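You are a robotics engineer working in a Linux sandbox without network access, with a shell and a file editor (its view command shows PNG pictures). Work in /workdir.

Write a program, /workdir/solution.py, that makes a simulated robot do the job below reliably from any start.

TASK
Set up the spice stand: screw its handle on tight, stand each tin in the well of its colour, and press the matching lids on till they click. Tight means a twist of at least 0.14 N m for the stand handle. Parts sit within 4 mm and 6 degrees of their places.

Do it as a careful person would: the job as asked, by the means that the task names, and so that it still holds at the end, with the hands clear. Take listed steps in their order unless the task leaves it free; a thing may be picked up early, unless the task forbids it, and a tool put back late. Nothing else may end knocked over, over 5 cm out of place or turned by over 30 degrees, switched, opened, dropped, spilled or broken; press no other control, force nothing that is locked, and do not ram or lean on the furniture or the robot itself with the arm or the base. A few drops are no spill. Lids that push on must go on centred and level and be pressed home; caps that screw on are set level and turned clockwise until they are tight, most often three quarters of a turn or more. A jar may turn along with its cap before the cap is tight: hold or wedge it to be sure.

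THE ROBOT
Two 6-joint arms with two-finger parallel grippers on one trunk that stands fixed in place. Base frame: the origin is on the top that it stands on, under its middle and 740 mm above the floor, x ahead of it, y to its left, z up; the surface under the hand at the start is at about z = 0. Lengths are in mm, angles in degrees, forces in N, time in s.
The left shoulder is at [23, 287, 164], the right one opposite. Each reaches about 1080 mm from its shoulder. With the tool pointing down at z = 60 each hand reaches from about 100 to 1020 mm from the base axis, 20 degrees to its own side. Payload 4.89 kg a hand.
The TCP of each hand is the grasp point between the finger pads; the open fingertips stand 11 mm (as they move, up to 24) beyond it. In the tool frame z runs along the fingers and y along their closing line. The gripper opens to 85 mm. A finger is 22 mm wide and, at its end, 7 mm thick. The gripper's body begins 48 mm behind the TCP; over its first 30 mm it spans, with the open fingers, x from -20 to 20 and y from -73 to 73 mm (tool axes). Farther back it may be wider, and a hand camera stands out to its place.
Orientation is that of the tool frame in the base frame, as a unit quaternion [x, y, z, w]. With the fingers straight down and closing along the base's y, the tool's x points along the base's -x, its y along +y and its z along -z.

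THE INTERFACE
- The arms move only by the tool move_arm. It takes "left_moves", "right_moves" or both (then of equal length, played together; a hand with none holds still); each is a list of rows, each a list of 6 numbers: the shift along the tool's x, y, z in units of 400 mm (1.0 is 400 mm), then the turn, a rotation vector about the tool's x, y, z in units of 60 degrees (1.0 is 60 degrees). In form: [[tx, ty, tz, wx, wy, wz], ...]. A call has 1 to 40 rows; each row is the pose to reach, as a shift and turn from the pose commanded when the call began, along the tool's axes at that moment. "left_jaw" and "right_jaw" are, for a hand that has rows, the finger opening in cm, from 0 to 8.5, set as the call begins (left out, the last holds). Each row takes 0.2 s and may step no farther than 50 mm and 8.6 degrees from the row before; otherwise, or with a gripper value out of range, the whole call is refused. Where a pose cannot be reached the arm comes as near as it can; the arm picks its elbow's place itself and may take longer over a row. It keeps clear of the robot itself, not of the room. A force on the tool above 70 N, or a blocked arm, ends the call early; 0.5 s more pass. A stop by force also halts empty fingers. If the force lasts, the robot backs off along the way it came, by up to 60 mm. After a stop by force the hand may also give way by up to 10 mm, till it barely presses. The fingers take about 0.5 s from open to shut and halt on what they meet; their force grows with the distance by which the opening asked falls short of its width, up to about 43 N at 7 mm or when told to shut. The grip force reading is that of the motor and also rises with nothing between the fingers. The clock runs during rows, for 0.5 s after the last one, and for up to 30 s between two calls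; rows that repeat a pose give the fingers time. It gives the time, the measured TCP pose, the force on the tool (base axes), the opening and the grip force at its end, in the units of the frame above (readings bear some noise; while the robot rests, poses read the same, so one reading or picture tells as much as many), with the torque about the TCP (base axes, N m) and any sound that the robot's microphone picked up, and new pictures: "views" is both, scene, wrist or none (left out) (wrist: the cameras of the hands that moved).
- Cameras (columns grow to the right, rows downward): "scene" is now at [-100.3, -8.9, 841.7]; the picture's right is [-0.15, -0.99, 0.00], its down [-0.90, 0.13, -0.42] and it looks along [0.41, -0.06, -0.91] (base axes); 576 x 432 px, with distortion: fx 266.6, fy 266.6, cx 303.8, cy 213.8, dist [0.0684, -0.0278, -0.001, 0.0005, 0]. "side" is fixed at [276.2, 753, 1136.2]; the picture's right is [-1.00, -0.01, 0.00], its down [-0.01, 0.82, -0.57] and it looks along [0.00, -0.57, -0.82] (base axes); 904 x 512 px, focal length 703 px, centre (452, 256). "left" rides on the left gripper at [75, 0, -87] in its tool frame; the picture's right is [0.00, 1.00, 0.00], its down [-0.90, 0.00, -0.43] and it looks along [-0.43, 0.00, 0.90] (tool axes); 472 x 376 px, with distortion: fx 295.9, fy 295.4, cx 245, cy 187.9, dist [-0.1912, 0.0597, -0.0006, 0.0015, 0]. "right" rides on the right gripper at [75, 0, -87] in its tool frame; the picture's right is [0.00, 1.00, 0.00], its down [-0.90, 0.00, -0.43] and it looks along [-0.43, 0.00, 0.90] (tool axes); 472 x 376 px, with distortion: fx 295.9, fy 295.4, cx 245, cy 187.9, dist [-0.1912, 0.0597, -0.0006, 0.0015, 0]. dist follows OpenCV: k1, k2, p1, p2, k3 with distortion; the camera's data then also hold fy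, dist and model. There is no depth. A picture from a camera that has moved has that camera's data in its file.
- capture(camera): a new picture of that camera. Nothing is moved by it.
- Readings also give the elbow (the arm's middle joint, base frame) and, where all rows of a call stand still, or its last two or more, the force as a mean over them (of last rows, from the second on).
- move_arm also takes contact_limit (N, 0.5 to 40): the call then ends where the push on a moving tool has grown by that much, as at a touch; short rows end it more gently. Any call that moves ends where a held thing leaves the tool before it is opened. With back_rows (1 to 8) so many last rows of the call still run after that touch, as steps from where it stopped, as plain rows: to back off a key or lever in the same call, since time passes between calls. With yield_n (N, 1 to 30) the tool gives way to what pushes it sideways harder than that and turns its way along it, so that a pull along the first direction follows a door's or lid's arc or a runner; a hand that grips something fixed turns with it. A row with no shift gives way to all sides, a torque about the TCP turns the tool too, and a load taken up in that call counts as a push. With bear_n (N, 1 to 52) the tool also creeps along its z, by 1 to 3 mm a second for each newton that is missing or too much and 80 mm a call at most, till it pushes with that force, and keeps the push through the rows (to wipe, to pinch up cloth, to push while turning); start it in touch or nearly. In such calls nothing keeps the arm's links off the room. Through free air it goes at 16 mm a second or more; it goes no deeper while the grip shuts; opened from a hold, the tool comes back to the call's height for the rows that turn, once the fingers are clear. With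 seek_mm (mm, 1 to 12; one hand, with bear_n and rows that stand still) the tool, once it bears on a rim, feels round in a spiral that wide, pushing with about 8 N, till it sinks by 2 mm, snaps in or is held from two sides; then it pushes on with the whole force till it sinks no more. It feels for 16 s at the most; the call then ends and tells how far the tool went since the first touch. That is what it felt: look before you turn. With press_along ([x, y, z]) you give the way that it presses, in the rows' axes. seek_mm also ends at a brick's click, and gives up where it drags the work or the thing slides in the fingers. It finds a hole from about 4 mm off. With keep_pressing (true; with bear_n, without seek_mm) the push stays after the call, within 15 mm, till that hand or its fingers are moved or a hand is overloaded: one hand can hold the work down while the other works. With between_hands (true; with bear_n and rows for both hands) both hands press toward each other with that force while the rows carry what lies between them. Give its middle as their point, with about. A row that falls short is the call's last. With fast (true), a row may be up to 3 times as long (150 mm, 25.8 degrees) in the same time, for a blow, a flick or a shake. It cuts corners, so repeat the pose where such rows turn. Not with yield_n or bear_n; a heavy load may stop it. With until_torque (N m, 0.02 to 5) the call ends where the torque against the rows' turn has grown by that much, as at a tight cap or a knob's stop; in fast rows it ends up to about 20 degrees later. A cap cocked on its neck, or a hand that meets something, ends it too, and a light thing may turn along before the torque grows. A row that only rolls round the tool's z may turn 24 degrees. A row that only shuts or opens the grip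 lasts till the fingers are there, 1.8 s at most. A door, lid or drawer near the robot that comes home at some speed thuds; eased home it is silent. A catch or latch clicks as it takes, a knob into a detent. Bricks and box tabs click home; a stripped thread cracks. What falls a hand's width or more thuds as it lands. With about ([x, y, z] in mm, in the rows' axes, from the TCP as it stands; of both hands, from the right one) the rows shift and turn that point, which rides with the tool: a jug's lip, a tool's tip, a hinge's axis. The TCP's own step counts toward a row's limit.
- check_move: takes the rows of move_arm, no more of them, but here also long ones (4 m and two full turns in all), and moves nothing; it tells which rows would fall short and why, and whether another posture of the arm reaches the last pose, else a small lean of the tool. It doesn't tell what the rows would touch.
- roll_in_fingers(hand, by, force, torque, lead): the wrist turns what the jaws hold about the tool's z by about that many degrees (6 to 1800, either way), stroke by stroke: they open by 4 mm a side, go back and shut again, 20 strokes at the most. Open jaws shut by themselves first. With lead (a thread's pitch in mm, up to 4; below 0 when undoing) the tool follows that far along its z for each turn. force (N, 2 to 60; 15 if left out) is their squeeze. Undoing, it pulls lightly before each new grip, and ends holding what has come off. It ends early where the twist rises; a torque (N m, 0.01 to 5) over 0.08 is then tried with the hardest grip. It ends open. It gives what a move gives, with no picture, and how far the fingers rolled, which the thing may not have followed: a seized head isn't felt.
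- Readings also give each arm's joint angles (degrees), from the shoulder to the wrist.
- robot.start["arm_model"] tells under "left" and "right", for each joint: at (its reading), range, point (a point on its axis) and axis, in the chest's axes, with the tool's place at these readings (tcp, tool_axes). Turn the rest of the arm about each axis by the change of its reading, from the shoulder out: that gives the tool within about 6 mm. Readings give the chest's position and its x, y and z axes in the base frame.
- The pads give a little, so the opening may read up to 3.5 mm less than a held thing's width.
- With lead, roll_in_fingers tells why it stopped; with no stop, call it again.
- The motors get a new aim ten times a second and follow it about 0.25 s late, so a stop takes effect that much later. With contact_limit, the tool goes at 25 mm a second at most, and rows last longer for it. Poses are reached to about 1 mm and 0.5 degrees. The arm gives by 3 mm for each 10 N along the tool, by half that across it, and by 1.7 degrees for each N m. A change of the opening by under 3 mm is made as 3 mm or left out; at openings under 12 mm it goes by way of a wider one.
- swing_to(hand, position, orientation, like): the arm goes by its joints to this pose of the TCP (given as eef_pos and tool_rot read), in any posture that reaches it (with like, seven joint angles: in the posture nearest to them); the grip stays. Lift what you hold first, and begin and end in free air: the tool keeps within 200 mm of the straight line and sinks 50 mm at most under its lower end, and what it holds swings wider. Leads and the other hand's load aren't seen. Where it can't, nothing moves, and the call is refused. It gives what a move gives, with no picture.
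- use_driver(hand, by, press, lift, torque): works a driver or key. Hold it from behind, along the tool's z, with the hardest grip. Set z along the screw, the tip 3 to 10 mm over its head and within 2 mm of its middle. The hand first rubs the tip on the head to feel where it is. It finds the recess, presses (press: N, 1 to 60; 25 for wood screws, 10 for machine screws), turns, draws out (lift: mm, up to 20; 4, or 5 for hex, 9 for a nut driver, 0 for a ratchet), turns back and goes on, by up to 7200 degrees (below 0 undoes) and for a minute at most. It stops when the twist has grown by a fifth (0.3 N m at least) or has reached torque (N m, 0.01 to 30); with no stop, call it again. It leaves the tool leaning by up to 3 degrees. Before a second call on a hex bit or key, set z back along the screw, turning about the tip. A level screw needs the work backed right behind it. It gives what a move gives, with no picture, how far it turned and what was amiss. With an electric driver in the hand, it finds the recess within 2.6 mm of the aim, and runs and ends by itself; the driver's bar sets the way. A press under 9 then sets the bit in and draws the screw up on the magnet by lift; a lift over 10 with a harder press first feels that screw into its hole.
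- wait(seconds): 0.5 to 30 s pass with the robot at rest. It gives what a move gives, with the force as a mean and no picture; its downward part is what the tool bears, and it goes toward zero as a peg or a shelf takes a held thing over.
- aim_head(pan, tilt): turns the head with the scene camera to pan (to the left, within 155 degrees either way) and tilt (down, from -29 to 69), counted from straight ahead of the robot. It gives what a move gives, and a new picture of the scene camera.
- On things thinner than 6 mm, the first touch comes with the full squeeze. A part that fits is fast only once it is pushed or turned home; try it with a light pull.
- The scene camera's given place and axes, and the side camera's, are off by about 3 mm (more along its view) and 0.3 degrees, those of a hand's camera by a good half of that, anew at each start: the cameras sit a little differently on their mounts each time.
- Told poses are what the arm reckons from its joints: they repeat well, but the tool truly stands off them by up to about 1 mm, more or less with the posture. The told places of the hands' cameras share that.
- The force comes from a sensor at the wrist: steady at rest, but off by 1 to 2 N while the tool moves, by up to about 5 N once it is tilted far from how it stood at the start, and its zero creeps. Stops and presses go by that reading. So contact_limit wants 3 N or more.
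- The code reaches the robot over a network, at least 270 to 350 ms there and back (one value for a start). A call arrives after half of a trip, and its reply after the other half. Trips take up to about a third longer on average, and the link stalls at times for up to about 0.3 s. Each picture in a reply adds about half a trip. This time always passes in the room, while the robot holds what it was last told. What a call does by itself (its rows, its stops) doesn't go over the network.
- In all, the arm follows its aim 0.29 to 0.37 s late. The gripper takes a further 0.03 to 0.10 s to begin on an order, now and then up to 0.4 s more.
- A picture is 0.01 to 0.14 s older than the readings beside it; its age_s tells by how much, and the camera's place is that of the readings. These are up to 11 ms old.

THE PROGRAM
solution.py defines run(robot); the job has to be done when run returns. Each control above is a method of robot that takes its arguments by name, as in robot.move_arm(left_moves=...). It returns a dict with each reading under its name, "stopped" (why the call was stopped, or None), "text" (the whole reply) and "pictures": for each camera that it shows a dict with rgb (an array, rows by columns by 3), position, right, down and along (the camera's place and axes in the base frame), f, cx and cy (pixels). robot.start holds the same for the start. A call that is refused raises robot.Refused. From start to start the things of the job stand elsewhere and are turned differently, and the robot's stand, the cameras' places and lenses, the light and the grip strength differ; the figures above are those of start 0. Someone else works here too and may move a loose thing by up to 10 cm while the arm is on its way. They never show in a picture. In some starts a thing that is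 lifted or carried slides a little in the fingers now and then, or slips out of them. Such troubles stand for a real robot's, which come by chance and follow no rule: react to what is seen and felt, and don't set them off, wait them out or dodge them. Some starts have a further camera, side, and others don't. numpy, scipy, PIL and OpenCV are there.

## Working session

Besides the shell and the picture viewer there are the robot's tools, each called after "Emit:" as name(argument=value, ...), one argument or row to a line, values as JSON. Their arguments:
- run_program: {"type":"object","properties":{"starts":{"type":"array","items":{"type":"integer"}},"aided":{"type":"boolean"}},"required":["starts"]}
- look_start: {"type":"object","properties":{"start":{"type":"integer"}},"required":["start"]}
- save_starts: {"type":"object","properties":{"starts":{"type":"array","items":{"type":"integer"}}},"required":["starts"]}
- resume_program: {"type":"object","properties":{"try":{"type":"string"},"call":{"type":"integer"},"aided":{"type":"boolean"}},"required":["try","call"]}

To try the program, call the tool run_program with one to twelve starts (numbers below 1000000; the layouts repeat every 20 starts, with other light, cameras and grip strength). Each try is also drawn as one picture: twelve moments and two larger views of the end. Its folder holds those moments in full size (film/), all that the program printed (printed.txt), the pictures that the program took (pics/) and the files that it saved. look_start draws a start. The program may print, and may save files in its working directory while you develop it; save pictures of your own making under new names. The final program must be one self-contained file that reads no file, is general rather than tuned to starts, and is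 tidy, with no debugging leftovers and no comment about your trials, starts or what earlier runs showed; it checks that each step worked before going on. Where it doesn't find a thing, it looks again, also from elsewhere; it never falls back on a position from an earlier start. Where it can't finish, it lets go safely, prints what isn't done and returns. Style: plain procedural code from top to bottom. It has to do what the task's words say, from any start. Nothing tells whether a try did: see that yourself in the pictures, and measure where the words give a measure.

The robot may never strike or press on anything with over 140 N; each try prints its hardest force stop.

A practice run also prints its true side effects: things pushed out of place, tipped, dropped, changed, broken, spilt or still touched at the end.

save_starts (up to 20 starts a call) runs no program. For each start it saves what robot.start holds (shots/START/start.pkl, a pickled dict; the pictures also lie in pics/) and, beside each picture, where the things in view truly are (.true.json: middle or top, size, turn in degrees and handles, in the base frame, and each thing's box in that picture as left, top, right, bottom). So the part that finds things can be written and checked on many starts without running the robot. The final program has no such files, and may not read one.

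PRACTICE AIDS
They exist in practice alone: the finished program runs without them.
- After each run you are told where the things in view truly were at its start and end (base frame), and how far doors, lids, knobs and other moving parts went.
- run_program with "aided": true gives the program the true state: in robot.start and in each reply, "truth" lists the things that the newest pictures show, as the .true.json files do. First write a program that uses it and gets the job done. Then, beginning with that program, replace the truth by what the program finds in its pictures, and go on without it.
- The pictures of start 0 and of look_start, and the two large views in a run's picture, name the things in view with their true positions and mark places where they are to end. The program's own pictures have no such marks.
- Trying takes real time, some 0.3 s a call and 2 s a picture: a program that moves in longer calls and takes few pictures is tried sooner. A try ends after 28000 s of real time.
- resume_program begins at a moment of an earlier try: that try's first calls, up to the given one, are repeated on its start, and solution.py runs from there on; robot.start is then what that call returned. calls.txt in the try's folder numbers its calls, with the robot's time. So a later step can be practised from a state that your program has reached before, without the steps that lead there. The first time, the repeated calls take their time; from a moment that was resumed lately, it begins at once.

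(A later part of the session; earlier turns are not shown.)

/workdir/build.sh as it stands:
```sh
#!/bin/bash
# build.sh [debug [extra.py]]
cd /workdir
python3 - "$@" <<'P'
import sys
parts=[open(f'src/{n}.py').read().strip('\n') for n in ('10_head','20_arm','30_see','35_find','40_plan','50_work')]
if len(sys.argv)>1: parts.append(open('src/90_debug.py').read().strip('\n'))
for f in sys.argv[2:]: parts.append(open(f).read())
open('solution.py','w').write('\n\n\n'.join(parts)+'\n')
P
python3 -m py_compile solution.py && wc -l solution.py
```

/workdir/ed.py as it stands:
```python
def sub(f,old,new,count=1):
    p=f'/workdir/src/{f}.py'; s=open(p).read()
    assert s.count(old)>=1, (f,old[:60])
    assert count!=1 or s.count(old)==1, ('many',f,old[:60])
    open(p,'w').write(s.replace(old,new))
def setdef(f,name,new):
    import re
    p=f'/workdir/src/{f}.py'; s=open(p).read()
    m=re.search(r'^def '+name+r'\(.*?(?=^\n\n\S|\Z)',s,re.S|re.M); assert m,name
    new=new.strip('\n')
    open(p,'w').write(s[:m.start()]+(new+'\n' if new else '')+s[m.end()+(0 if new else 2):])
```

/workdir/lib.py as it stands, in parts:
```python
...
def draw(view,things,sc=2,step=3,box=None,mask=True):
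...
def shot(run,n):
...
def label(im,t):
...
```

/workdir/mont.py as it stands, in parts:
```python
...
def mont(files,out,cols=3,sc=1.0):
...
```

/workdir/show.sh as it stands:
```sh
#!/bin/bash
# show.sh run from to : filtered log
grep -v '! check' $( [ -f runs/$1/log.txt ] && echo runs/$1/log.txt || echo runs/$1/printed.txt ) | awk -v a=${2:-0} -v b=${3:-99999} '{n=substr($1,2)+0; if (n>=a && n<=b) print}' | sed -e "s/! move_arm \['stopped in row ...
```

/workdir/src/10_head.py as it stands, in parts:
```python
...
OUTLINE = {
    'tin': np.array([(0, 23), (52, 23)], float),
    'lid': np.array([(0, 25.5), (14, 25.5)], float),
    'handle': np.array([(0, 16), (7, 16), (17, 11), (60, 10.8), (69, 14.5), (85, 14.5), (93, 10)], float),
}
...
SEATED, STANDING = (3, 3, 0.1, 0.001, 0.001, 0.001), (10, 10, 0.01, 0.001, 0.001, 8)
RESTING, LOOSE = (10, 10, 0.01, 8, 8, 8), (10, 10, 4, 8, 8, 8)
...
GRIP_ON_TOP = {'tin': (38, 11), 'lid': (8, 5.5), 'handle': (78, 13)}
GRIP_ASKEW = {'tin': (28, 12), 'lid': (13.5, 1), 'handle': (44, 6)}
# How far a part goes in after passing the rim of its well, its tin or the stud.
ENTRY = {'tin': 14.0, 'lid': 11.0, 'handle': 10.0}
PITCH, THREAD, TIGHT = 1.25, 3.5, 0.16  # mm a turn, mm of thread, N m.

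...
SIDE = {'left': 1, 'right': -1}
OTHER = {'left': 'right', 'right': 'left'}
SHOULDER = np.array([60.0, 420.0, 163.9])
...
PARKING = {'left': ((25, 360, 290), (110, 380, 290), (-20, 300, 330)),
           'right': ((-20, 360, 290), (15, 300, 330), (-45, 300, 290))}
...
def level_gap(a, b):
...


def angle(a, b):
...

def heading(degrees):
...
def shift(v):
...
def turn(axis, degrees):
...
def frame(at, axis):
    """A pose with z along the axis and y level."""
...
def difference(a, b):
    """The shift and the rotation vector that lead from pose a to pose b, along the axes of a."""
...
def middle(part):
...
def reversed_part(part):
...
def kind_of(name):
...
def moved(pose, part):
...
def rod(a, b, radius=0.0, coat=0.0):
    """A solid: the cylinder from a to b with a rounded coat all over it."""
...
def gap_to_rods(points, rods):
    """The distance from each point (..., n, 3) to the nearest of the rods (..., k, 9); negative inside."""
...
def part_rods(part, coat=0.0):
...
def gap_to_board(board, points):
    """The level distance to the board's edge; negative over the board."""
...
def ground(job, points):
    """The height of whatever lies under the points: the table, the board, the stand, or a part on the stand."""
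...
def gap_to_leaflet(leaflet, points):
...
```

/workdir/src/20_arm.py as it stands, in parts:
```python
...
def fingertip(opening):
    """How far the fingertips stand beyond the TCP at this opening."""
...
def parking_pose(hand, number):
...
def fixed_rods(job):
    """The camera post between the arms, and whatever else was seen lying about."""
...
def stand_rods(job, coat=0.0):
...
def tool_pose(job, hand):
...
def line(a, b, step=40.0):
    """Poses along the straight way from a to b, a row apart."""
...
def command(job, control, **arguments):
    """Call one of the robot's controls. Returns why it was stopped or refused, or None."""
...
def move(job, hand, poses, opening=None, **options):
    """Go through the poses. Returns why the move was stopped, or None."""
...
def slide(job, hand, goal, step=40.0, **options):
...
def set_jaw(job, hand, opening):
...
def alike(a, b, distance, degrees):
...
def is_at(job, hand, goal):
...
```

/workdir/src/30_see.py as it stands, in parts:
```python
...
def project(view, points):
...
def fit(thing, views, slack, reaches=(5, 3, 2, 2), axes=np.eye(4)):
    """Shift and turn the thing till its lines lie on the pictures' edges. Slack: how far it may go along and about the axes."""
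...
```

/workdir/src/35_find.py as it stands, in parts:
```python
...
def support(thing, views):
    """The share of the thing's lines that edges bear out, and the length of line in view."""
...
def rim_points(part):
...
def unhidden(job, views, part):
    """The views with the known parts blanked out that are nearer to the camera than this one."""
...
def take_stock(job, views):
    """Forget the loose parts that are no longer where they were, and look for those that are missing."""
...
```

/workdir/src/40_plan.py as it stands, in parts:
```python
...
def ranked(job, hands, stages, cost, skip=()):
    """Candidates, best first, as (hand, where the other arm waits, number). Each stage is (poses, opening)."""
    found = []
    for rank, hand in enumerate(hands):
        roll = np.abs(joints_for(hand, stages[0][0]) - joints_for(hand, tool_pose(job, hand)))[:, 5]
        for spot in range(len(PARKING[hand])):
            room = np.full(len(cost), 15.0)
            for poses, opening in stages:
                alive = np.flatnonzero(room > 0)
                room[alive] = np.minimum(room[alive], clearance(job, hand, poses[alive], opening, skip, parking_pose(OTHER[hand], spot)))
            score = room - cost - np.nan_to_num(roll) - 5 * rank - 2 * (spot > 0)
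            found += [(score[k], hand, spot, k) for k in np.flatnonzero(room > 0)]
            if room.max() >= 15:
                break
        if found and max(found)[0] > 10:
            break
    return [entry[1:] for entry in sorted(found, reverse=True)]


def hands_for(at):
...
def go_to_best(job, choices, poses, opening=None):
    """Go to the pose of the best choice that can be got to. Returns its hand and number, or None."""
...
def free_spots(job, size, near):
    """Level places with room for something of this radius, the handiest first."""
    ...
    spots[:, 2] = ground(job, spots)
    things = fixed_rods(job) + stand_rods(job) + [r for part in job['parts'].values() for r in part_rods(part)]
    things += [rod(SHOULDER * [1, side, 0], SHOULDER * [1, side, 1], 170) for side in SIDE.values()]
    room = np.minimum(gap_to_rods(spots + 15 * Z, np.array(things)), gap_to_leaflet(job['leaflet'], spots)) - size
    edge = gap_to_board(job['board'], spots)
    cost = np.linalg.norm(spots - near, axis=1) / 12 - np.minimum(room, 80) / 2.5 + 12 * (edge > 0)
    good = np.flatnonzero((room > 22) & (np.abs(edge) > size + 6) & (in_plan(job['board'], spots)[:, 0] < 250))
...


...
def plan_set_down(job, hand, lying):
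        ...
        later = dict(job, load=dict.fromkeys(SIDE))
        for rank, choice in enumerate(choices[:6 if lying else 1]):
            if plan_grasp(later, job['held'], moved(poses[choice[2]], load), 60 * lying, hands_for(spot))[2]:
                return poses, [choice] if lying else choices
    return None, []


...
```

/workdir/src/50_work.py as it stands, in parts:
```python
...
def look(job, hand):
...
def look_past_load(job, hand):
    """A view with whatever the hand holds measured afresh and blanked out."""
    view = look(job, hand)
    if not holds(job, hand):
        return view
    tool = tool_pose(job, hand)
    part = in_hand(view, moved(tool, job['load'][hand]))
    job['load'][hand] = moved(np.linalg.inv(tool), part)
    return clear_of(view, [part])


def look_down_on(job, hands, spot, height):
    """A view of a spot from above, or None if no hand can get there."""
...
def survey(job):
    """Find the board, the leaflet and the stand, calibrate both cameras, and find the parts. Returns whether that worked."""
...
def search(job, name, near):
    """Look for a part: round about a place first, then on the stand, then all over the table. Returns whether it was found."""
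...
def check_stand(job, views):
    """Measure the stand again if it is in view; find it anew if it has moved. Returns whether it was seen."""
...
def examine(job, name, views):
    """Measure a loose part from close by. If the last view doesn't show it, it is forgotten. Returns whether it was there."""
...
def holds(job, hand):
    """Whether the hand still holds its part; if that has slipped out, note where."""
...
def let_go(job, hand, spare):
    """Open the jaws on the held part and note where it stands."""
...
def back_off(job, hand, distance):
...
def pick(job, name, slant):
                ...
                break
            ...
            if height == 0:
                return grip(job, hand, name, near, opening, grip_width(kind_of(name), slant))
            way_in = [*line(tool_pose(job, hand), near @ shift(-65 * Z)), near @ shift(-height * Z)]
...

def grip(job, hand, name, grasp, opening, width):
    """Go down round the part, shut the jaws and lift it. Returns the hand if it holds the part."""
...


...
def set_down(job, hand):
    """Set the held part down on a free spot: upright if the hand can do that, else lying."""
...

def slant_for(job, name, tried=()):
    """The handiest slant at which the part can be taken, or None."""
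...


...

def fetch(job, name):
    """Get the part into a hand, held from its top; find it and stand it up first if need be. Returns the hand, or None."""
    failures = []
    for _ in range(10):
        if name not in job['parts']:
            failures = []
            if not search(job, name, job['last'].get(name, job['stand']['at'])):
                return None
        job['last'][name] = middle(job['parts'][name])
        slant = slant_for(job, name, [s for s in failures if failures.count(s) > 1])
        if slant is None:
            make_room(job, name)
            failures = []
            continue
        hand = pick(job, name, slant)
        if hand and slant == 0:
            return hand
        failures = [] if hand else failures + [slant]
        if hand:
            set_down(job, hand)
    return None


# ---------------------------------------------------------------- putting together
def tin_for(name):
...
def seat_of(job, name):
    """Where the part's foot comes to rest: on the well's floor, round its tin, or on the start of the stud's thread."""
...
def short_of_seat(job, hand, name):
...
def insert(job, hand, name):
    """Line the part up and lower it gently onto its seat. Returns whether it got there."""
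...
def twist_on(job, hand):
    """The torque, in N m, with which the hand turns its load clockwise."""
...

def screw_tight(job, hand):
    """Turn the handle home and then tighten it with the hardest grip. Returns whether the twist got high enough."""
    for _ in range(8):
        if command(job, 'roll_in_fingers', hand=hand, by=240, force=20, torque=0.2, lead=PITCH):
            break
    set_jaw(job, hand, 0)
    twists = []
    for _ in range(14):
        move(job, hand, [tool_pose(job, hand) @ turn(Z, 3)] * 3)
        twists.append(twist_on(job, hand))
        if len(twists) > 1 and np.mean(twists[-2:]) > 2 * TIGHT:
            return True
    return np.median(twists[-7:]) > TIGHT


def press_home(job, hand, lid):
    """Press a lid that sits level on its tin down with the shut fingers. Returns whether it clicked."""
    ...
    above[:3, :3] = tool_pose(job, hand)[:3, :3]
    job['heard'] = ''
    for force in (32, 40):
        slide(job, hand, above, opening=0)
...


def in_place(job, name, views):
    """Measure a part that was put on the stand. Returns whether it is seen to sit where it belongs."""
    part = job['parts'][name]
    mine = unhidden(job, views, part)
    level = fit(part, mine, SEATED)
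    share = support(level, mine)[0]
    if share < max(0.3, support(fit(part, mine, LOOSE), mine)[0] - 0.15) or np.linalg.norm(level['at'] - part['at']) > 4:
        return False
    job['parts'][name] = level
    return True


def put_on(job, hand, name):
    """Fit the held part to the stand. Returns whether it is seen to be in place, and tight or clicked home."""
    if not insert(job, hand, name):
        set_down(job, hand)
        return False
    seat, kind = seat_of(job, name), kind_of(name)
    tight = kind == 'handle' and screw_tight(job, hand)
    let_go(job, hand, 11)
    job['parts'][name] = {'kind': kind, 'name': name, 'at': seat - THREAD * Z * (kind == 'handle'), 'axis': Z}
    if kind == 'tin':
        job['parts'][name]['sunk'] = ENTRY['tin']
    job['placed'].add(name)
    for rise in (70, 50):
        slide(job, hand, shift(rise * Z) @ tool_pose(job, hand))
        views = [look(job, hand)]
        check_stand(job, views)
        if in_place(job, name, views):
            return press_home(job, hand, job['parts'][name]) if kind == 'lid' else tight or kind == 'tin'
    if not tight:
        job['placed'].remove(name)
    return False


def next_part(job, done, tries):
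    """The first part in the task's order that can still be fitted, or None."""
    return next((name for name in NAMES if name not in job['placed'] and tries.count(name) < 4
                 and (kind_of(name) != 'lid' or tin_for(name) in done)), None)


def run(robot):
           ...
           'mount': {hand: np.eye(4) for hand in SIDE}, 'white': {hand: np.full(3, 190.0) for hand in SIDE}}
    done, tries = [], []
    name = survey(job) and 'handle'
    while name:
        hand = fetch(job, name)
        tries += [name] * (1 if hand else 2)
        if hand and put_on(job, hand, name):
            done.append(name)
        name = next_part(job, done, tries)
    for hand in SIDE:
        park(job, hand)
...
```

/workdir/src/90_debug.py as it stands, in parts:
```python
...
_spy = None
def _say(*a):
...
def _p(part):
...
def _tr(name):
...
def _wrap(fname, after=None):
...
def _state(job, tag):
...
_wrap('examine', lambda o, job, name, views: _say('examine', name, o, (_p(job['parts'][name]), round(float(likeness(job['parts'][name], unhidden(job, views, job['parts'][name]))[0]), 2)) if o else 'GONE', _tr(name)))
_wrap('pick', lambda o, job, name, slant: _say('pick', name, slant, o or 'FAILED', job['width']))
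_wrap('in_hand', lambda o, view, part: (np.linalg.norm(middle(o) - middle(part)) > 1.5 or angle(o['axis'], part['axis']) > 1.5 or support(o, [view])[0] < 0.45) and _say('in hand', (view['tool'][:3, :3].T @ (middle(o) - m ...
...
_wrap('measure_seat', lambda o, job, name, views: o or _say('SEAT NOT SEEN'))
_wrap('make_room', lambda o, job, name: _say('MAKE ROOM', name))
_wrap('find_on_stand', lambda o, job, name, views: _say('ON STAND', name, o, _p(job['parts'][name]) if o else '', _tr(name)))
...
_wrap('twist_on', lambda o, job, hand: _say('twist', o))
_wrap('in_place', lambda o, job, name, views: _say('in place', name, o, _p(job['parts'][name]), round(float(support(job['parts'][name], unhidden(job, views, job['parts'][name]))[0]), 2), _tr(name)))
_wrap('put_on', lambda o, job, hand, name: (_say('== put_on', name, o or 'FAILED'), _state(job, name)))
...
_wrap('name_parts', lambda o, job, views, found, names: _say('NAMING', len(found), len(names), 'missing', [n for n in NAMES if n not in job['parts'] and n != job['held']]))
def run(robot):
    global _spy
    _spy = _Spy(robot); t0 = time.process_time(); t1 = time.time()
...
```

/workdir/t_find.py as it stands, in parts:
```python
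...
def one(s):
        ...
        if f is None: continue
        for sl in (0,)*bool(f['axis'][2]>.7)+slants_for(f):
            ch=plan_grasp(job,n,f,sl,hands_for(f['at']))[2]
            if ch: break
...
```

```bash
cd /workdir && cat > e7.py <<'E'
exec(open('ed.py').read())
sub('10_head',"""GRIP_ASKEW = {'tin': (28, 12), 'lid': (13.5, 1), 'handle': (44, 6)}""","""GRIPS_ASKEW = {'tin': ((28, 12), (40, 12), (16, 12)), 'lid': ((17, 8),), 'handle': ((44, 6), (27, 6), (77, 7))}""")
sub('10_head',"""PITCH, THREAD, TIGHT = 1.25, 3.5, 0.16  # mm a turn, mm of thread, N m.""","""BEAD = 1.4  # How much higher a lid sits before it clicks.
PITCH, THREAD, TIGHT = 1.25, 3.5, 0.16  # mm a turn, mm of thread, N m.""")
# ---- planning
setdef('40_plan','grip_width','''
def grips_for(part):
    """The grips to try on a part as it lies, the handiest first, as (slant from its axis, height, reach past that)."""
    kind, rise = part['kind'], part['axis'][2]
    slants = (60, 67, 75, 90, 105) if abs(rise) < 0.7 else (60, 45, 30, 15)
    return [(0, *GRIP_ON_TOP[kind])] * bool(rise > 0.7) + [(slant, *place) for slant in slants for place in GRIPS_ASKEW[kind]]


def grip_width(kind, grip):
    return 2 * np.interp(grip[1], *OUTLINE[kind].T)
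''')
setdef('40_plan','grasps','''
def grasps(part, grip):
    """Tool poses that hold the part in this grip, with the camera toward the part's top."""
    slant, height, beyond = grip
    tool = shift(Z * height) @ turn(Y, 180 + slant) @ shift(Z * (beyond - fingertip(grip_width(part['kind'], grip))))
    return frame(part['at'], part['axis']) @ turn(Z, np.arange(0, 360, 10.0)) @ tool
''')
setdef('40_plan','plan_grasp','''
def plan_grasp(job, part, grip, hands, near=None):
    """The grasps of a part, the jaws' opening for them, and the choices among them; near is a pose to keep to."""
    poses = grasps(part if part['axis'][2] > -0.7 else reversed_part(part), grip)
    cost = 25 * np.abs(poses[:, 2, 1]) + 99 * (poses[:, 2, 2] > -0.4)
    if near is not None:
        cost += np.linalg.norm(difference(near, poses)[1], axis=1) / 5
    width = grip_width(part['kind'], grip)
    stacked = [name for name, other in job['parts'].items() if level_gap(middle(other), middle(part)) < 6]
    for opening in (width + 18, width + 10):
        stages = [(poses, opening), (poses, width), (poses @ shift(-25 * Z), opening), (poses @ shift(-75 * Z), opening)]
        choices = [choice for choice in ranked(job, hands, stages, cost, stacked) if cost[choice[2]] < 99]
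        if choices:
            break
    return poses, opening, choices
''')
setdef('40_plan','slants_for','''
def grip_for(job, name, failed=()):
    """The handiest grip in which the part can be taken, or None."""
    part = job['parts'][name]
    return next((grip for grip in grips_for(part) if grip not in failed and plan_grasp(job, part, grip, hands_for(part['at']))[2]), None)


def room_at(job, spots, skip=None):
    """How far each spot on the ground is from the nearest thing."""
    things = fixed_rods(job) + stand_rods(job) + [r for name, part in job['parts'].items() if name != skip for r in part_rods(part)]
    things += [rod(SHOULDER * [1, side, 0], SHOULDER * [1, side, 1], 170) for side in SIDE.values()]
    return np.minimum(gap_to_rods(spots + 15 * Z, np.array(things)), gap_to_leaflet(job['leaflet'], spots))
''')
sub('40_plan',"""    things = fixed_rods(job) + stand_rods(job) + [r for part in job['parts'].values() for r in part_rods(part)]
    things += [rod(SHOULDER * [1, side, 0], SHOULDER * [1, side, 1], 170) for side in SIDE.values()]
    room = np.minimum(gap_to_rods(spots + 15 * Z, np.array(things)), gap_to_leaflet(job['leaflet'], spots)) - size
    edge = gap_to_board(job['board'], spots)
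""","""    room, edge = room_at(job, spots) - size, gap_to_board(job['board'], spots)
""")
sub('40_plan',"""        for rank, choice in enumerate(choices[:6 if lying else 1]):
            if plan_grasp(later, job['held'], moved(poses[choice[2]], load), 60 * lying, hands_for(spot))[2]:
""","""        for choice in choices[:6 if lying else 1]:
            part = moved(poses[choice[2]], load)
            if plan_grasp(later, part, grips_for(part)[0], hands_for(spot))[2]:
""")
sub('40_plan',"""        for spot in range(len(PARKING[hand])):
            room""","""        away = [not is_at(job, OTHER[hand], parking_pose(OTHER[hand], spot)) for spot in range(len(PARKING[hand]))]
        for spot in np.argsort(away, kind='stable'):
            room""")
sub('40_plan',"- 2 * (spot > 0)","- away[spot] * (1 + (spot > 0))")
# ---- work
setdef('50_work','slant_for','')
setdef('50_work','pick','''
def pick(job, name, grip):
    """Take a part in this grip, measuring it twice on the way down, and lift it. Returns the hand that holds it, or None."""
    hands, near = hands_for(job['parts'][name]['at']), None
    for _ in range(4):
        poses, opening, choices = plan_grasp(job, job['parts'][name], grip, hands, near)
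        arrived = go_to_best(job, choices, poses @ shift(-75 * Z), opening)
        if not arrived:
            return None
        hand, near, views = arrived[0], poses[arrived[1]], []
        for height in (38, 0):
            views.append(look(job, hand))
            before = job['parts'][name]
            examine(job, name, views)
            take_stock(job, views[-1:])
            part = job['parts'].get(name)
            same = part is not None and angle(part['axis'], before['axis']) < 45
            poses, opening, choices = plan_grasp(job, part, grip, [hand], near) if same else (None, 0, [])
            if not choices or not alike(near, poses[choices[0][2]], 12, 25):
                break
            near = poses[choices[0][2]]
            if height == 0:
                return take(job, hand, name, near, opening, grip_width(kind_of(name), grip))
            way_in = [*line(tool_pose(job, hand), near @ shift(-65 * Z)), near @ shift(-height * Z)]
            if move(job, hand, way_in, opening):
                break
        if len(views) > 1:
            back_off(job, hand, 40)
        if not same:
            return None
    return None
''')
sub('50_work',"def grip(job, hand, name, grasp, opening, width):","def take(job, hand, name, grasp, opening, width):")
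setdef('50_work','make_room','''
def draw_clear(job, name):
    """Draw a part that the fingers can't get round toward free room, with the shut fingertips on top of it."""
    part, ways = job['parts'][name], heading(np.arange(0, 360, 30))
    spots = middle(part) * [1, 1, 0] + 30 * ways
    spots[:, 2] = ground(job, spots)
    way = ways[np.argmax(room_at(job, spots, name) - 60 * (spots[:, 2] > ground(job, middle(part)) + 1))]
    top = middle(part) * [1, 1, 0] + rim_points(part)[:, 2].max() * Z - 7 * way
    leans = np.array([(yaw, roll, pitch) for yaw in (0, 180) for roll in (0, -20, 20, -35, 35) for pitch in (0, -12, 12)], float)
    poses = (shift(top) @ turn(Z, np.degrees(np.arctan2(way[1], way[0])) + leans[:, 0]) @ turn(X, leans[:, 1])
             @ turn(Y, 180 + leans[:, 2]) @ shift(-fingertip(0) * Z))
    stages = [(shift(offset) @ poses, 0) for offset in (0 * Z, 34 * way, 34 * way + 40 * Z, 40 * Z)]
    arrived = go_to_best(job, ranked(job, hands_for(top), stages, np.abs(leans[:, 1:]) @ (0.1, 0.5), [name]), stages[-1][0], 0)
    if not arrived:
        return
    hand, pose = arrived[0], poses[arrived[1]]
    if examine(job, name, [look(job, hand)]) and level_gap(middle(job['parts'][name]), middle(part)) < 8:
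        pose = shift((middle(job['parts'][name]) - middle(part)) * [1, 1, 0]) @ pose
        slide(job, hand, shift(6 * Z) @ pose)
        if slide(job, hand, shift(-12 * Z) @ pose, 1, contact_limit=3):
            slide(job, hand, shift(34 * way) @ tool_pose(job, hand), 3, bear_n=3)
        slide(job, hand, shift(70 * Z) @ tool_pose(job, hand))
        set_jaw(job, hand, 85)
        job['parts'][name] = moved(shift(22 * way), part)
        examine(job, name, [look(job, hand)])


def make_room(job, name):
    """Free a part that no grip fits: let the fingers nearer to the soft napkin, move a neighbour away, or draw the part clear."""
    part = job['parts'][name]
    squashed = [r - np.array([0, 0, 8, 0, 0, 0, 0, 12, 0]) for r in job['clutter'] if r[7] > 12]
    if job['clutter'] and grip_for(dict(job, clutter=squashed), name):
        job['clutter'] = squashed
        return
    gaps = {other: level_gap(middle(part), middle(job['parts'][other])) for other in job['parts'].keys() - job['placed'] - {name}}
    for other in sorted(gaps, key=gaps.get):
        without = dict(job, parts={key: value for key, value in job['parts'].items() if key != other})
        grip = gaps[other] < 120 and grip_for(without, name) and grip_for(job, other)
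        if grip:
            hand = pick(job, other, grip)
            if hand:
                set_down(job, hand)
            return
    draw_clear(job, name)
''')
setdef('50_work','fetch','''
def fetch(job, name):
    """Get the part into a hand, held from its top; find it and stand it up first if need be. Returns the hand, or None."""
    failures = []
    for _ in range(10):
        if name not in job['parts']:
            failures = []
            if not search(job, name, job['last'].get(name, job['stand']['at'])):
                return None
        job['last'][name] = middle(job['parts'][name])
        grip = grip_for(job, name, [grip for grip in failures if failures.count(grip) > 1]) if len(failures) < 5 else None
        if grip is None:
            make_room(job, name)
            failures = []
            continue
        hand = pick(job, name, grip)
        if hand and grip[0] == 0:
            return hand
        failures = [] if hand else failures + [grip]
        if hand:
            set_down(job, hand)
    return None
''')
sub('50_work',"""        if not holds(job, hand):
            return False
        if -3 < short_of_seat(job, hand, name) < 4.5:
            return True
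""","""        if holds(job, hand) and kind_of(name) != 'tin':
            look_past_load(job, hand)
        if not holds(job, hand):
            return False
        if -3 < short_of_seat(job, hand, name) < 5:
            return True
""")
setdef('50_work','screw_tight','''
def screw_tight(job, hand):
    """Grip the handle in line with the stud, turn it home and tighten it. Returns whether the twist got high enough."""
    poses = grasps(job['parts']['handle'], grips_for(job['parts']['handle'])[0])
    slide(job, hand, poses[np.linalg.norm(difference(tool_pose(job, hand), poses)[1], axis=1).argmin()], 5)
    for _ in range(8):
        if command(job, 'roll_in_fingers', hand=hand, by=240, force=20, torque=0.2, lead=PITCH):
            break
    set_jaw(job, hand, 0)
    twists = []
    while len(twists) < 2 or (len(twists) < 14 and np.mean(twists[-2:]) < 2 * TIGHT):
        move(job, hand, [tool_pose(job, hand) @ turn(Z, 3)] * 3)
        twists.append(twist_on(job, hand))
    set_jaw(job, hand, job['width'] + 14)
    return len(twists) < 14 or np.median(twists[-7:]) > TIGHT
''')
sub('50_work',"""    job['heard'] = ''
    for force""","""    for force""")
setdef('50_work','in_place','''
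def in_place(job, name, views):
    """Measure a part that was put on the stand. Returns whether it is seen to sit where it belongs."""
    part = job['parts'][name]
    mine = unhidden(dict(job, parts={key: other for key, other in job['parts'].items() if key != tin_for(name)}), views, part)
    level = fit(part, mine, SEATED)
    rivals = [0.33, support(fit(part, mine, LOOSE), mine)[0] - 0.18]
    if part['kind'] == 'lid':
        rivals.append(support(fit(job['parts'][tin_for(name)], mine, SEATED), mine)[0])
    if support(level, mine)[0] < max(rivals) or np.linalg.norm(level['at'] - part['at']) > 4:
        return False
    job['parts'][name] = level
    return True
''')
setdef('50_work','put_on','''
def put_on(job, hand, name):
    """Fit the held part to the stand. Returns whether it is seen to be in place, and tight or clicked home."""
    job['heard'] = ''
    if not insert(job, hand, name):
        set_down(job, hand)
        return False
    seat, kind = seat_of(job, name), kind_of(name)
    if kind == 'lid':
        slide(job, hand, shift(2.5 * Z) @ tool_pose(job, hand))
    let_go(job, hand, 14 if kind == 'handle' else 11)
    part = job['parts'][name] = {'kind': kind, 'name': name, 'at': seat + BEAD * Z * (kind == 'lid'), 'axis': Z}
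    tight = kind == 'handle' and screw_tight(job, hand)
    if tight:
        part['at'] = seat - THREAD * Z
    if kind == 'tin':
        part['sunk'] = ENTRY['tin']
    job['placed'].add(name)
    for rise in (70, 50):
        slide(job, hand, shift(rise * Z) @ tool_pose(job, hand))
        views = [look(job, hand)]
        check_stand(job, views)
        if in_place(job, name, views):
            return press_home(job, hand, job['parts'][name]) if kind == 'lid' else kind == 'tin' or tight
    if not tight:
        job['placed'].remove(name)
    return False
''')
sub('50_work',"""def run(robot):
    job = {'robot'""","""def assemble(job):
    \"\"\"Fit the parts in the task's order, giving each a few tries. Returns the names of those that are done.\"\"\"
    done, tries = [], []
    while name := next_part(job, done, tries):
        hand = fetch(job, name)
        tries += [name] * (1 if hand else 2)
        if hand and put_on(job, hand, name):
            done.append(name)
    return done


def run(robot):
    job = {'robot'""")
sub('50_work',"""    done, tries = [], []
    name = survey(job) and 'handle'
    while name:
        hand = fetch(job, name)
        tries += [name] * (1 if hand else 2)
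        if hand and put_on(job, hand, name):
            done.append(name)
        name = next_part(job, done, tries)
""","""    done = assemble(job) if survey(job) else []
""")
sub('90_debug',"_wrap('pick', lambda o, job, name, slant: _say('pick', name, slant, o or 'FAILED', job['width']))","_wrap('pick', lambda o, job, name, grip: _say('pick', name, grip[0], o or 'FAILED', job['width'], grip[1] if grip[0] else ''))\n_wrap('draw_clear', lambda o, job, name: _say('DRAW CLEAR', name, _p(job['parts'][name]) if name in job['parts'] else 'GONE', _tr(name)))")
E
python3 e7.py && ./build.sh debug && python3 --version && grep -n "plan_grasp\|slant" t_find.py
```

```text
1820 solution.py
Python 3.13.15
20:        for sl in (0,)*bool(f['axis'][2]>.7)+slants_for(f):
21:            ch=plan_grasp(job,n,f,sl,hands_for(f['at']))[2]
```

```bash
cd /workdir && cat > src/exp4.py <<'E'
def _newjob(robot):
    return {'robot': robot, 'now': robot.start, 'heard': '', 'parts': {}, 'last': {}, 'placed': set(), 'clutter': [],
           'held': None, 'width': 0.0, 'load': dict.fromkeys(SIDE), 'stand': None,
           'board': {'kind': 'board', 'at': np.array([310.0, 0, 0]), 'axis': Z, 'yaw': 0.0},
           'leaflet': {'at': np.array([470.0, 0, 0]), 'yaw': 0.0, 'half': 400},
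           'mount': {hand: np.eye(4) for hand in SIDE}, 'white': {hand: np.full(3, 190.0) for hand in SIDE}}
def _experiment(robot):
    job = _newjob(robot); survey(job)
    for colour, tilt in (('white', 104), ('black', 104), ('green', 104), ('red', 104), ('yellow', 90), ('purple', 90)):
        name = colour + ' lid'
        for h in (0,):
            p = job['parts'][name]
            for hand in hands_for(p['at'])[:1]:
                look_down_on(job, [hand], middle(p) * [1, 1, 0], 200); _say('UPRIGHT', name, _tr(name))
        hand = pick(job, name, (60, 17, 8))
        if not hand: continue
        load = job['load'][hand]
        tool = np.linalg.inv(frame(load['at'], load['axis']))
        tools = shift([-7, 0, 26.5 if tilt == 90 else 29]) @ turn(Y, tilt) @ turn(Z, [0, 180]) @ tool
        tool = tools[np.argmin(tools[:, 2, 2])]
        for spot in free_spots(job, 38, tool_pose(job, hand)[:3, 3])[:30]:
            poses = shift(spot) @ turn(Z, np.arange(0, 360, 10.0)) @ tool
            ch = ranked(job, [hand], [(poses, 70), (shift(25 * Z) @ poses, 50), (poses @ shift(-60 * Z), 70)], np.zeros(36))
            if ch: break
        arrived = go_to_best(job, ch, shift(25 * Z) @ poses)
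        goal = poses[arrived[1]]
        look_past_load(job, hand)
        slide(job, hand, shift(6 * Z) @ goal, 5); slide(job, hand, shift(-6 * Z) @ goal, 1, contact_limit=3)
        let_go(job, hand, 16); back_off(job, hand, 60)
        look(job, hand); t = _spy.truth[name]
        _say('PUT', name, _p(job['parts'][name]), _tr(name))
        if t['tilt'] > 150: job['parts'][name] = {'kind': 'lid', 'name': name, 'at': np.array(t['centre'], float) + 7 * Z, 'axis': -Z}
        for h in (330, 200):
            look_down_on(job, [hand], np.array(t['centre'], float) * [1, 1, 0], h); _say('VIEW', name, _tr(name))
    _state(job, 'end'); _say('END')
E
./build.sh debug src/exp4.py
```

```text
1858 solution.py
```

Emit:
run_program(
  starts=[55,42],
  aided=true,
)

```text
start 55: the program ran to its end; ended at 331 s after 211 calls; force stops 0; side effects: none; picture: runs/024_start55/film.png
truly, at the start (base frame, mm): spice stand middle [304.0, 13.0, 30.0], turned -90.0 degrees; yellow spice tin middle [403.0, 389.0, 30.0], turned 146.0 degrees; red spice tin middle [242.0, 165.0, 36.0], turned 7.0 degrees; green spice tin middle [432.0, 311.0, 36.0], turned -169.0 degrees; white spice tin middle [166.0, 238.0, 36.0], turned 140.0 degrees; black spice tin middle [365.0, 199.0, 36.0], turned -5.0 degrees; purple spice tin middle [304.0, 193.0, 36.0], turned -90.0 degrees; yellow tin lid middle [214.0, -234.0, 17.0], turned 90.0 degrees; red tin lid middle [255.0, -298.0, 17.0], turned 92.0 degrees; green tin lid middle [304.0, -152.0, 17.0], turned 90.0 degrees; white tin lid middle [391.0, -198.0, 17.0], turned -138.0 degrees; black tin lid middle [214.0, -152.0, 17.0], turned 90.0 degrees; purple tin lid middle [418.0, -280.0, 17.0], turned 90.0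 degrees; stand handle middle [327.0, -446.0, 15.0], turned -99.0 degrees; spice stand leaflet middle [580.0, -30.0, 133.0], turned -92.0 degrees; white prep board middle [304.0, 13.0, 5.0], turned -90.0 degrees
truly, at the end (base frame, mm): spice stand middle [304.0, 13.0, 30.0], turned -90.0 degrees; yellow spice tin middle [403.0, 390.0, 30.0], turned 146.0 degrees; red spice tin middle [242.0, 165.0, 36.0], turned 7.0 degrees; green spice tin middle [432.0, 311.0, 36.0], turned -169.0 degrees; white spice tin middle [166.0, 238.0, 36.0], turned 140.0 degrees; black spice tin middle [365.0, 199.0, 36.0], turned -5.0 degrees; purple spice tin middle [304.0, 193.0, 36.0], turned -90.0 degrees; yellow tin lid middle [502.0, -572.0, 25.0], turned 51.0 degrees; red tin lid middle [296.0, -248.0, 17.0], turned -12.0 degrees; green tin lid middle [493.0, -429.0, 7.0], turned 134.0 degrees; white tin lid middle [370.0, -167.0, 17.0], turned 19.0 degrees; black tin lid middle [220.0, -144.0, 17.0], turned 33.0 degrees; purple tin lid middle [400.0, -274.0, 35.0], turned 59.0 degrees; stand handle middle [327.0, -446.0, 15.0], turned -99.0 degrees; green napkin middle [288.0, -564.0, 23.0], its own corners [[303.0, -567.0, 1.0], [321.0, -460.0, 1.0], [256.0, -495.0, 14.0], [271.0, -683.0, 1.0]], 23% lying open; spice stand leaflet middle [580.0, -30.0, 133.0], turned -92.0 degrees

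start 42: the program ran to its end; ended at 343 s after 216 calls; force stops 0; side effects: none; picture: runs/024_start42/film.png
truly, at the start (base frame, mm): spice stand middle [353.0, -21.0, 30.0], turned -89.0 degrees; yellow spice tin middle [359.0, 319.0, 36.0], turned 40.0 degrees; red spice tin middle [260.0, 158.0, 36.0], turned -107.0 degrees; green spice tin middle [455.0, 320.0, 36.0], turned -126.0 degrees; white spice tin middle [166.0, 273.0, 26.0], turned -45.0 degrees; black spice tin middle [480.0, 170.0, 36.0], turned 108.0 degrees; purple spice tin middle [350.0, 144.0, 36.0], turned -138.0 degrees; yellow tin lid middle [268.0, -269.0, 17.0], turned 91.0 degrees; red tin lid middle [518.0, -319.0, 15.0], turned 59.0 degrees; green tin lid middle [357.0, -185.0, 17.0], turned 91.0 degrees; white tin lid middle [446.0, -196.0, 17.0], turned 70.0 degrees; black tin lid middle [267.0, -187.0, 17.0], turned 91.0 degrees; purple tin lid middle [302.0, -371.0, 17.0], turned -101.0 degrees; stand handle middle [409.0, -320.0, 25.0], turned -116.0 degrees; spice stand leaflet middle [631.0, 5.0, 133.0], turned -89.0 degrees; white prep board middle [353.0, -21.0, 5.0], turned -89.0 degrees
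truly, at the end (base frame, mm): spice stand middle [353.0, -21.0, 30.0], turned -89.0 degrees; yellow spice tin middle [359.0, 319.0, 36.0], turned 40.0 degrees; red spice tin middle [260.0, 158.0, 36.0], turned -107.0 degrees; green spice tin middle [455.0, 320.0, 36.0], turned -126.0 degrees; white spice tin middle [166.0, 273.0, 26.0], turned -45.0 degrees; black spice tin middle [480.0, 170.0, 36.0], turned 108.0 degrees; purple spice tin middle [350.0, 144.0, 36.0], turned -138.0 degrees; yellow tin lid middle [274.0, -277.0, 35.0], turned -160.0 degrees; red tin lid middle [552.0, -368.0, 7.0], turned 17.0 degrees; green tin lid middle [325.0, -187.0, 17.0], turned -26.0 degrees; white tin lid middle [451.0, -229.0, 17.0], turned -92.0 degrees; black tin lid middle [180.0, -147.0, 7.0], turned 158.0 degrees; purple tin lid middle [323.0, -424.0, 25.0], turned -180.0 degrees; stand handle middle [407.0, -319.0, 25.0], turned 163.0 degrees; green napkin middle [338.0, -614.0, 23.0], its own corners [[353.0, -617.0, 1.0], [371.0, -510.0, 1.0], [306.0, -545.0, 14.0], [321.0, -733.0, 1.0]], 23% lying open; white prep board middle [353.0, -21.0, 5.0], turned -89.0 degrees
```

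```bash
cd /workdir && for s in 55 42; do ./show.sh 024_start$s 45 | grep -v "examine.*True\|UPRIGHT" ; done; cat > t_g.py <<'E'
exec(open('lib.py').read())
import re
ims=[]
for run in ('024_start55','024_start42'):
  for l in open(f'runs/{run}/log.txt'):
    m=re.match(r'\[(\d+) .*(UPRIGHT|VIEW|PUT) (\w+ lid)',l)
    if not m or run[-2:]!='55': continue
    job,v,T=shot(run,int(m[1])); t=T[m[3]]; px=project(v,np.array(t['centre'],float)); s=np.linalg.norm(v['pose'][:3,3]-t['centre'])
    h=round(296*42/s)
    ims.append(label(cv2.resize(draw(v,[],4,box=(px[0]-h,px[1]-h,2*h,2*h),mask=False),(230,230)),f'{m[1]} {t["tilt"]}'))
mont(ims,'v/a.png',4)
E
python3 t_g.py
```

```text
[59 95s] pick white lid 60 right 50.5 17
[62 102s] in hand [ 1. 1.2 -0. ] swivel 0.1 0.58 [399.5,-173.7,61.7] tilt 104
[67 110s] PUT white lid [400.2,-173.2,35.6] tilt 104 true [370.0,-167.0,17.0] 180
[70 114s] VIEW white lid true [370.0,-167.0,17.0] 180
[73 117s] VIEW white lid true [370.0,-167.0,17.0] 180
[87 142s] pick black lid 60 right 50.2 17
[90 148s] in hand [ 2. -0.7 -4.2] swivel 5.6 0.73 [202.5,-127.0,63.7] tilt 98
[95 157s] PUT black lid [203.3,-128.0,36.7] tilt 98 true [220.0,-144.0,17.0] 180
[98 161s] VIEW black lid true [220.0,-144.0,17.0] 180
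[101 164s] VIEW black lid true [220.0,-144.0,17.0] 180
[115 187s] pick green lid 60 right 50.5 17
[118 194s] in hand [ 0.2 -1.3 1.1] swivel 0.1 0.83 [501.9,-398.8,51.6] tilt 104
[123 202s] PUT green lid [501.4,-400.3,26.6] tilt 104 true [493.0,-429.0,7.0] 180
[126 206s] VIEW green lid true [493.0,-429.0,7.0] 180
[129 209s] VIEW green lid true [493.0,-429.0,7.0] 180
[142 229s] pick red lid 60 right 50.8 17
[145 235s] in hand [0.5 1. 2. ] swivel 0.1 0.73 [300.6,-276.3,60.6] tilt 104
[150 243s] PUT red lid [301.7,-275.7,36.5] tilt 104 true [296.0,-248.0,17.0] 180
[153 248s] VIEW red lid true [296.0,-248.0,17.0] 180
[156 251s] VIEW red lid true [296.0,-248.0,17.0] 180
[170 271s] pick yellow lid 60 right 50.2 17
[173 277s] in hand [0.1 0.9 1.2] swivel 0.1 0.87 [501.4,-573.7,49.7] tilt 90
[178 285s] PUT yellow lid [501.5,-575.1,25.0] tilt 90 true [502.0,-572.0,25.0] 90
[181 288s] VIEW yellow lid true [502.0,-572.0,25.0] 90
[184 291s] VIEW yellow lid true [502.0,-572.0,25.0] 90
[197 309s] pick purple lid 60 right 50.2 17
[200 315s] in hand [-0.4 -0.8 1.5] swivel 0.0 0.72 [400.4,-276.5,60.3] tilt 90
[205 324s] PUT purple lid [401.1,-275.7,34.8] tilt 90 true [400.0,-274.0,35.0] 90
[208 327s] VIEW purple lid true [400.0,-274.0,35.0] 90
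[211 330s] VIEW purple lid true [400.0,-274.0,35.0] 90
[211 330s] END
[211 330s] cpu 22 real 660 {move_arm: 105,476,check_move: 46,59,capture: 60,104}
[46 64s] NAMING 13 13 missing []
[46 64s] survey True {left: [-2.0,0.8,-1.3,-0.1,0.2,-0.1],right: [-0.3,-0.8,-1.6,-0.1,0.1,-0.1]} stand [353.6 -20.9 10. ] -269 missing []
[61 99s] pick white lid 60 right 50.8 17
[64 105s] in hand [ 1.7 0.4 -2.7] swivel 0.9 0.64 [448.9,-202.5,62.8] tilt 105
[69 114s] PUT white lid [449.8,-203.4,36.8] tilt 105 true [451.0,-229.0,17.0] 180
[72 119s] VIEW white lid true [451.0,-229.0,17.0] 180
[75 122s] VIEW white lid true [451.0,-229.0,17.0] 180
[89 146s] pick black lid 60 right 50.4 17
[93 156s] in hand [ 7.1 0.2 -8.4] swivel 1.5 0.77 [158.4,-130.9,53.8] tilt 103
[98 164s] PUT black lid [160.0,-130.1,28.7] tilt 103 true [180.0,-147.0,7.0] 180
[101 169s] VIEW black lid true [180.0,-147.0,7.0] 180
[104 172s] VIEW black lid true [180.0,-147.0,7.0] 180
[118 196s] pick green lid 60 right 50.8 17
[121 204s] in hand [ 0.3 -0.3 1.5] swivel 0.0 0.78 [351.3,-201.2,60.8] tilt 104
[126 212s] PUT green lid [350.3,-200.2,36.7] tilt 104 true [325.0,-187.0,17.0] 180
[129 216s] VIEW green lid true [325.0,-187.0,17.0] 180
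[132 219s] VIEW green lid true [325.0,-187.0,17.0] 180
[147 238s] in hand [0.7 0.6 1.1] swivel 3.9 0.78 [518.3,-319.9,44.1] tilt 17
[147 238s] pick red lid 60 right 50.4 17
[151 246s] in hand [ 1.4 -0.8 0.2] swivel 0.0 0.78 [574.3,-350.7,50.4] tilt 104
[156 255s] PUT red lid [575.3,-351.1,26.3] tilt 104 true [552.0,-368.0,7.0] 180
[159 259s] VIEW red lid true [552.0,-368.0,7.0] 180
[162 262s] VIEW red lid true [552.0,-368.0,7.0] 180
[175 280s] in hand [-0.9 1. 0.9] swivel 0.0 0.79 [267.3,-270.5,45.6] tilt 0
[175 280s] pick yellow lid 60 right 50.8 17
[183 294s] PUT yellow lid [273.9,-275.4,34.4] tilt 90 true [274.0,-277.0,35.0] 90
[186 298s] VIEW yellow lid true [274.0,-277.0,35.0] 90
[189 301s] VIEW yellow lid true [274.0,-277.0,35.0] 90
[202 320s] in hand [ 0.4 -1.2 1. ] swivel 0.0 0.78 [299.3,-372.6,46.7] tilt 0
[202 320s] pick purple lid 60 right 50.0 17
[210 335s] PUT purple lid [325.7,-424.7,25.7] tilt 90 true [323.0,-424.0,25.0] 90
[213 339s] VIEW purple lid true [323.0,-424.0,25.0] 90
[216 342s] VIEW purple lid true [323.0,-424.0,25.0] 90
[216 342s] END
[216 342s] cpu 20 real 684 {move_arm: 108,496,check_move: 48,63,capture: 60,106}
```

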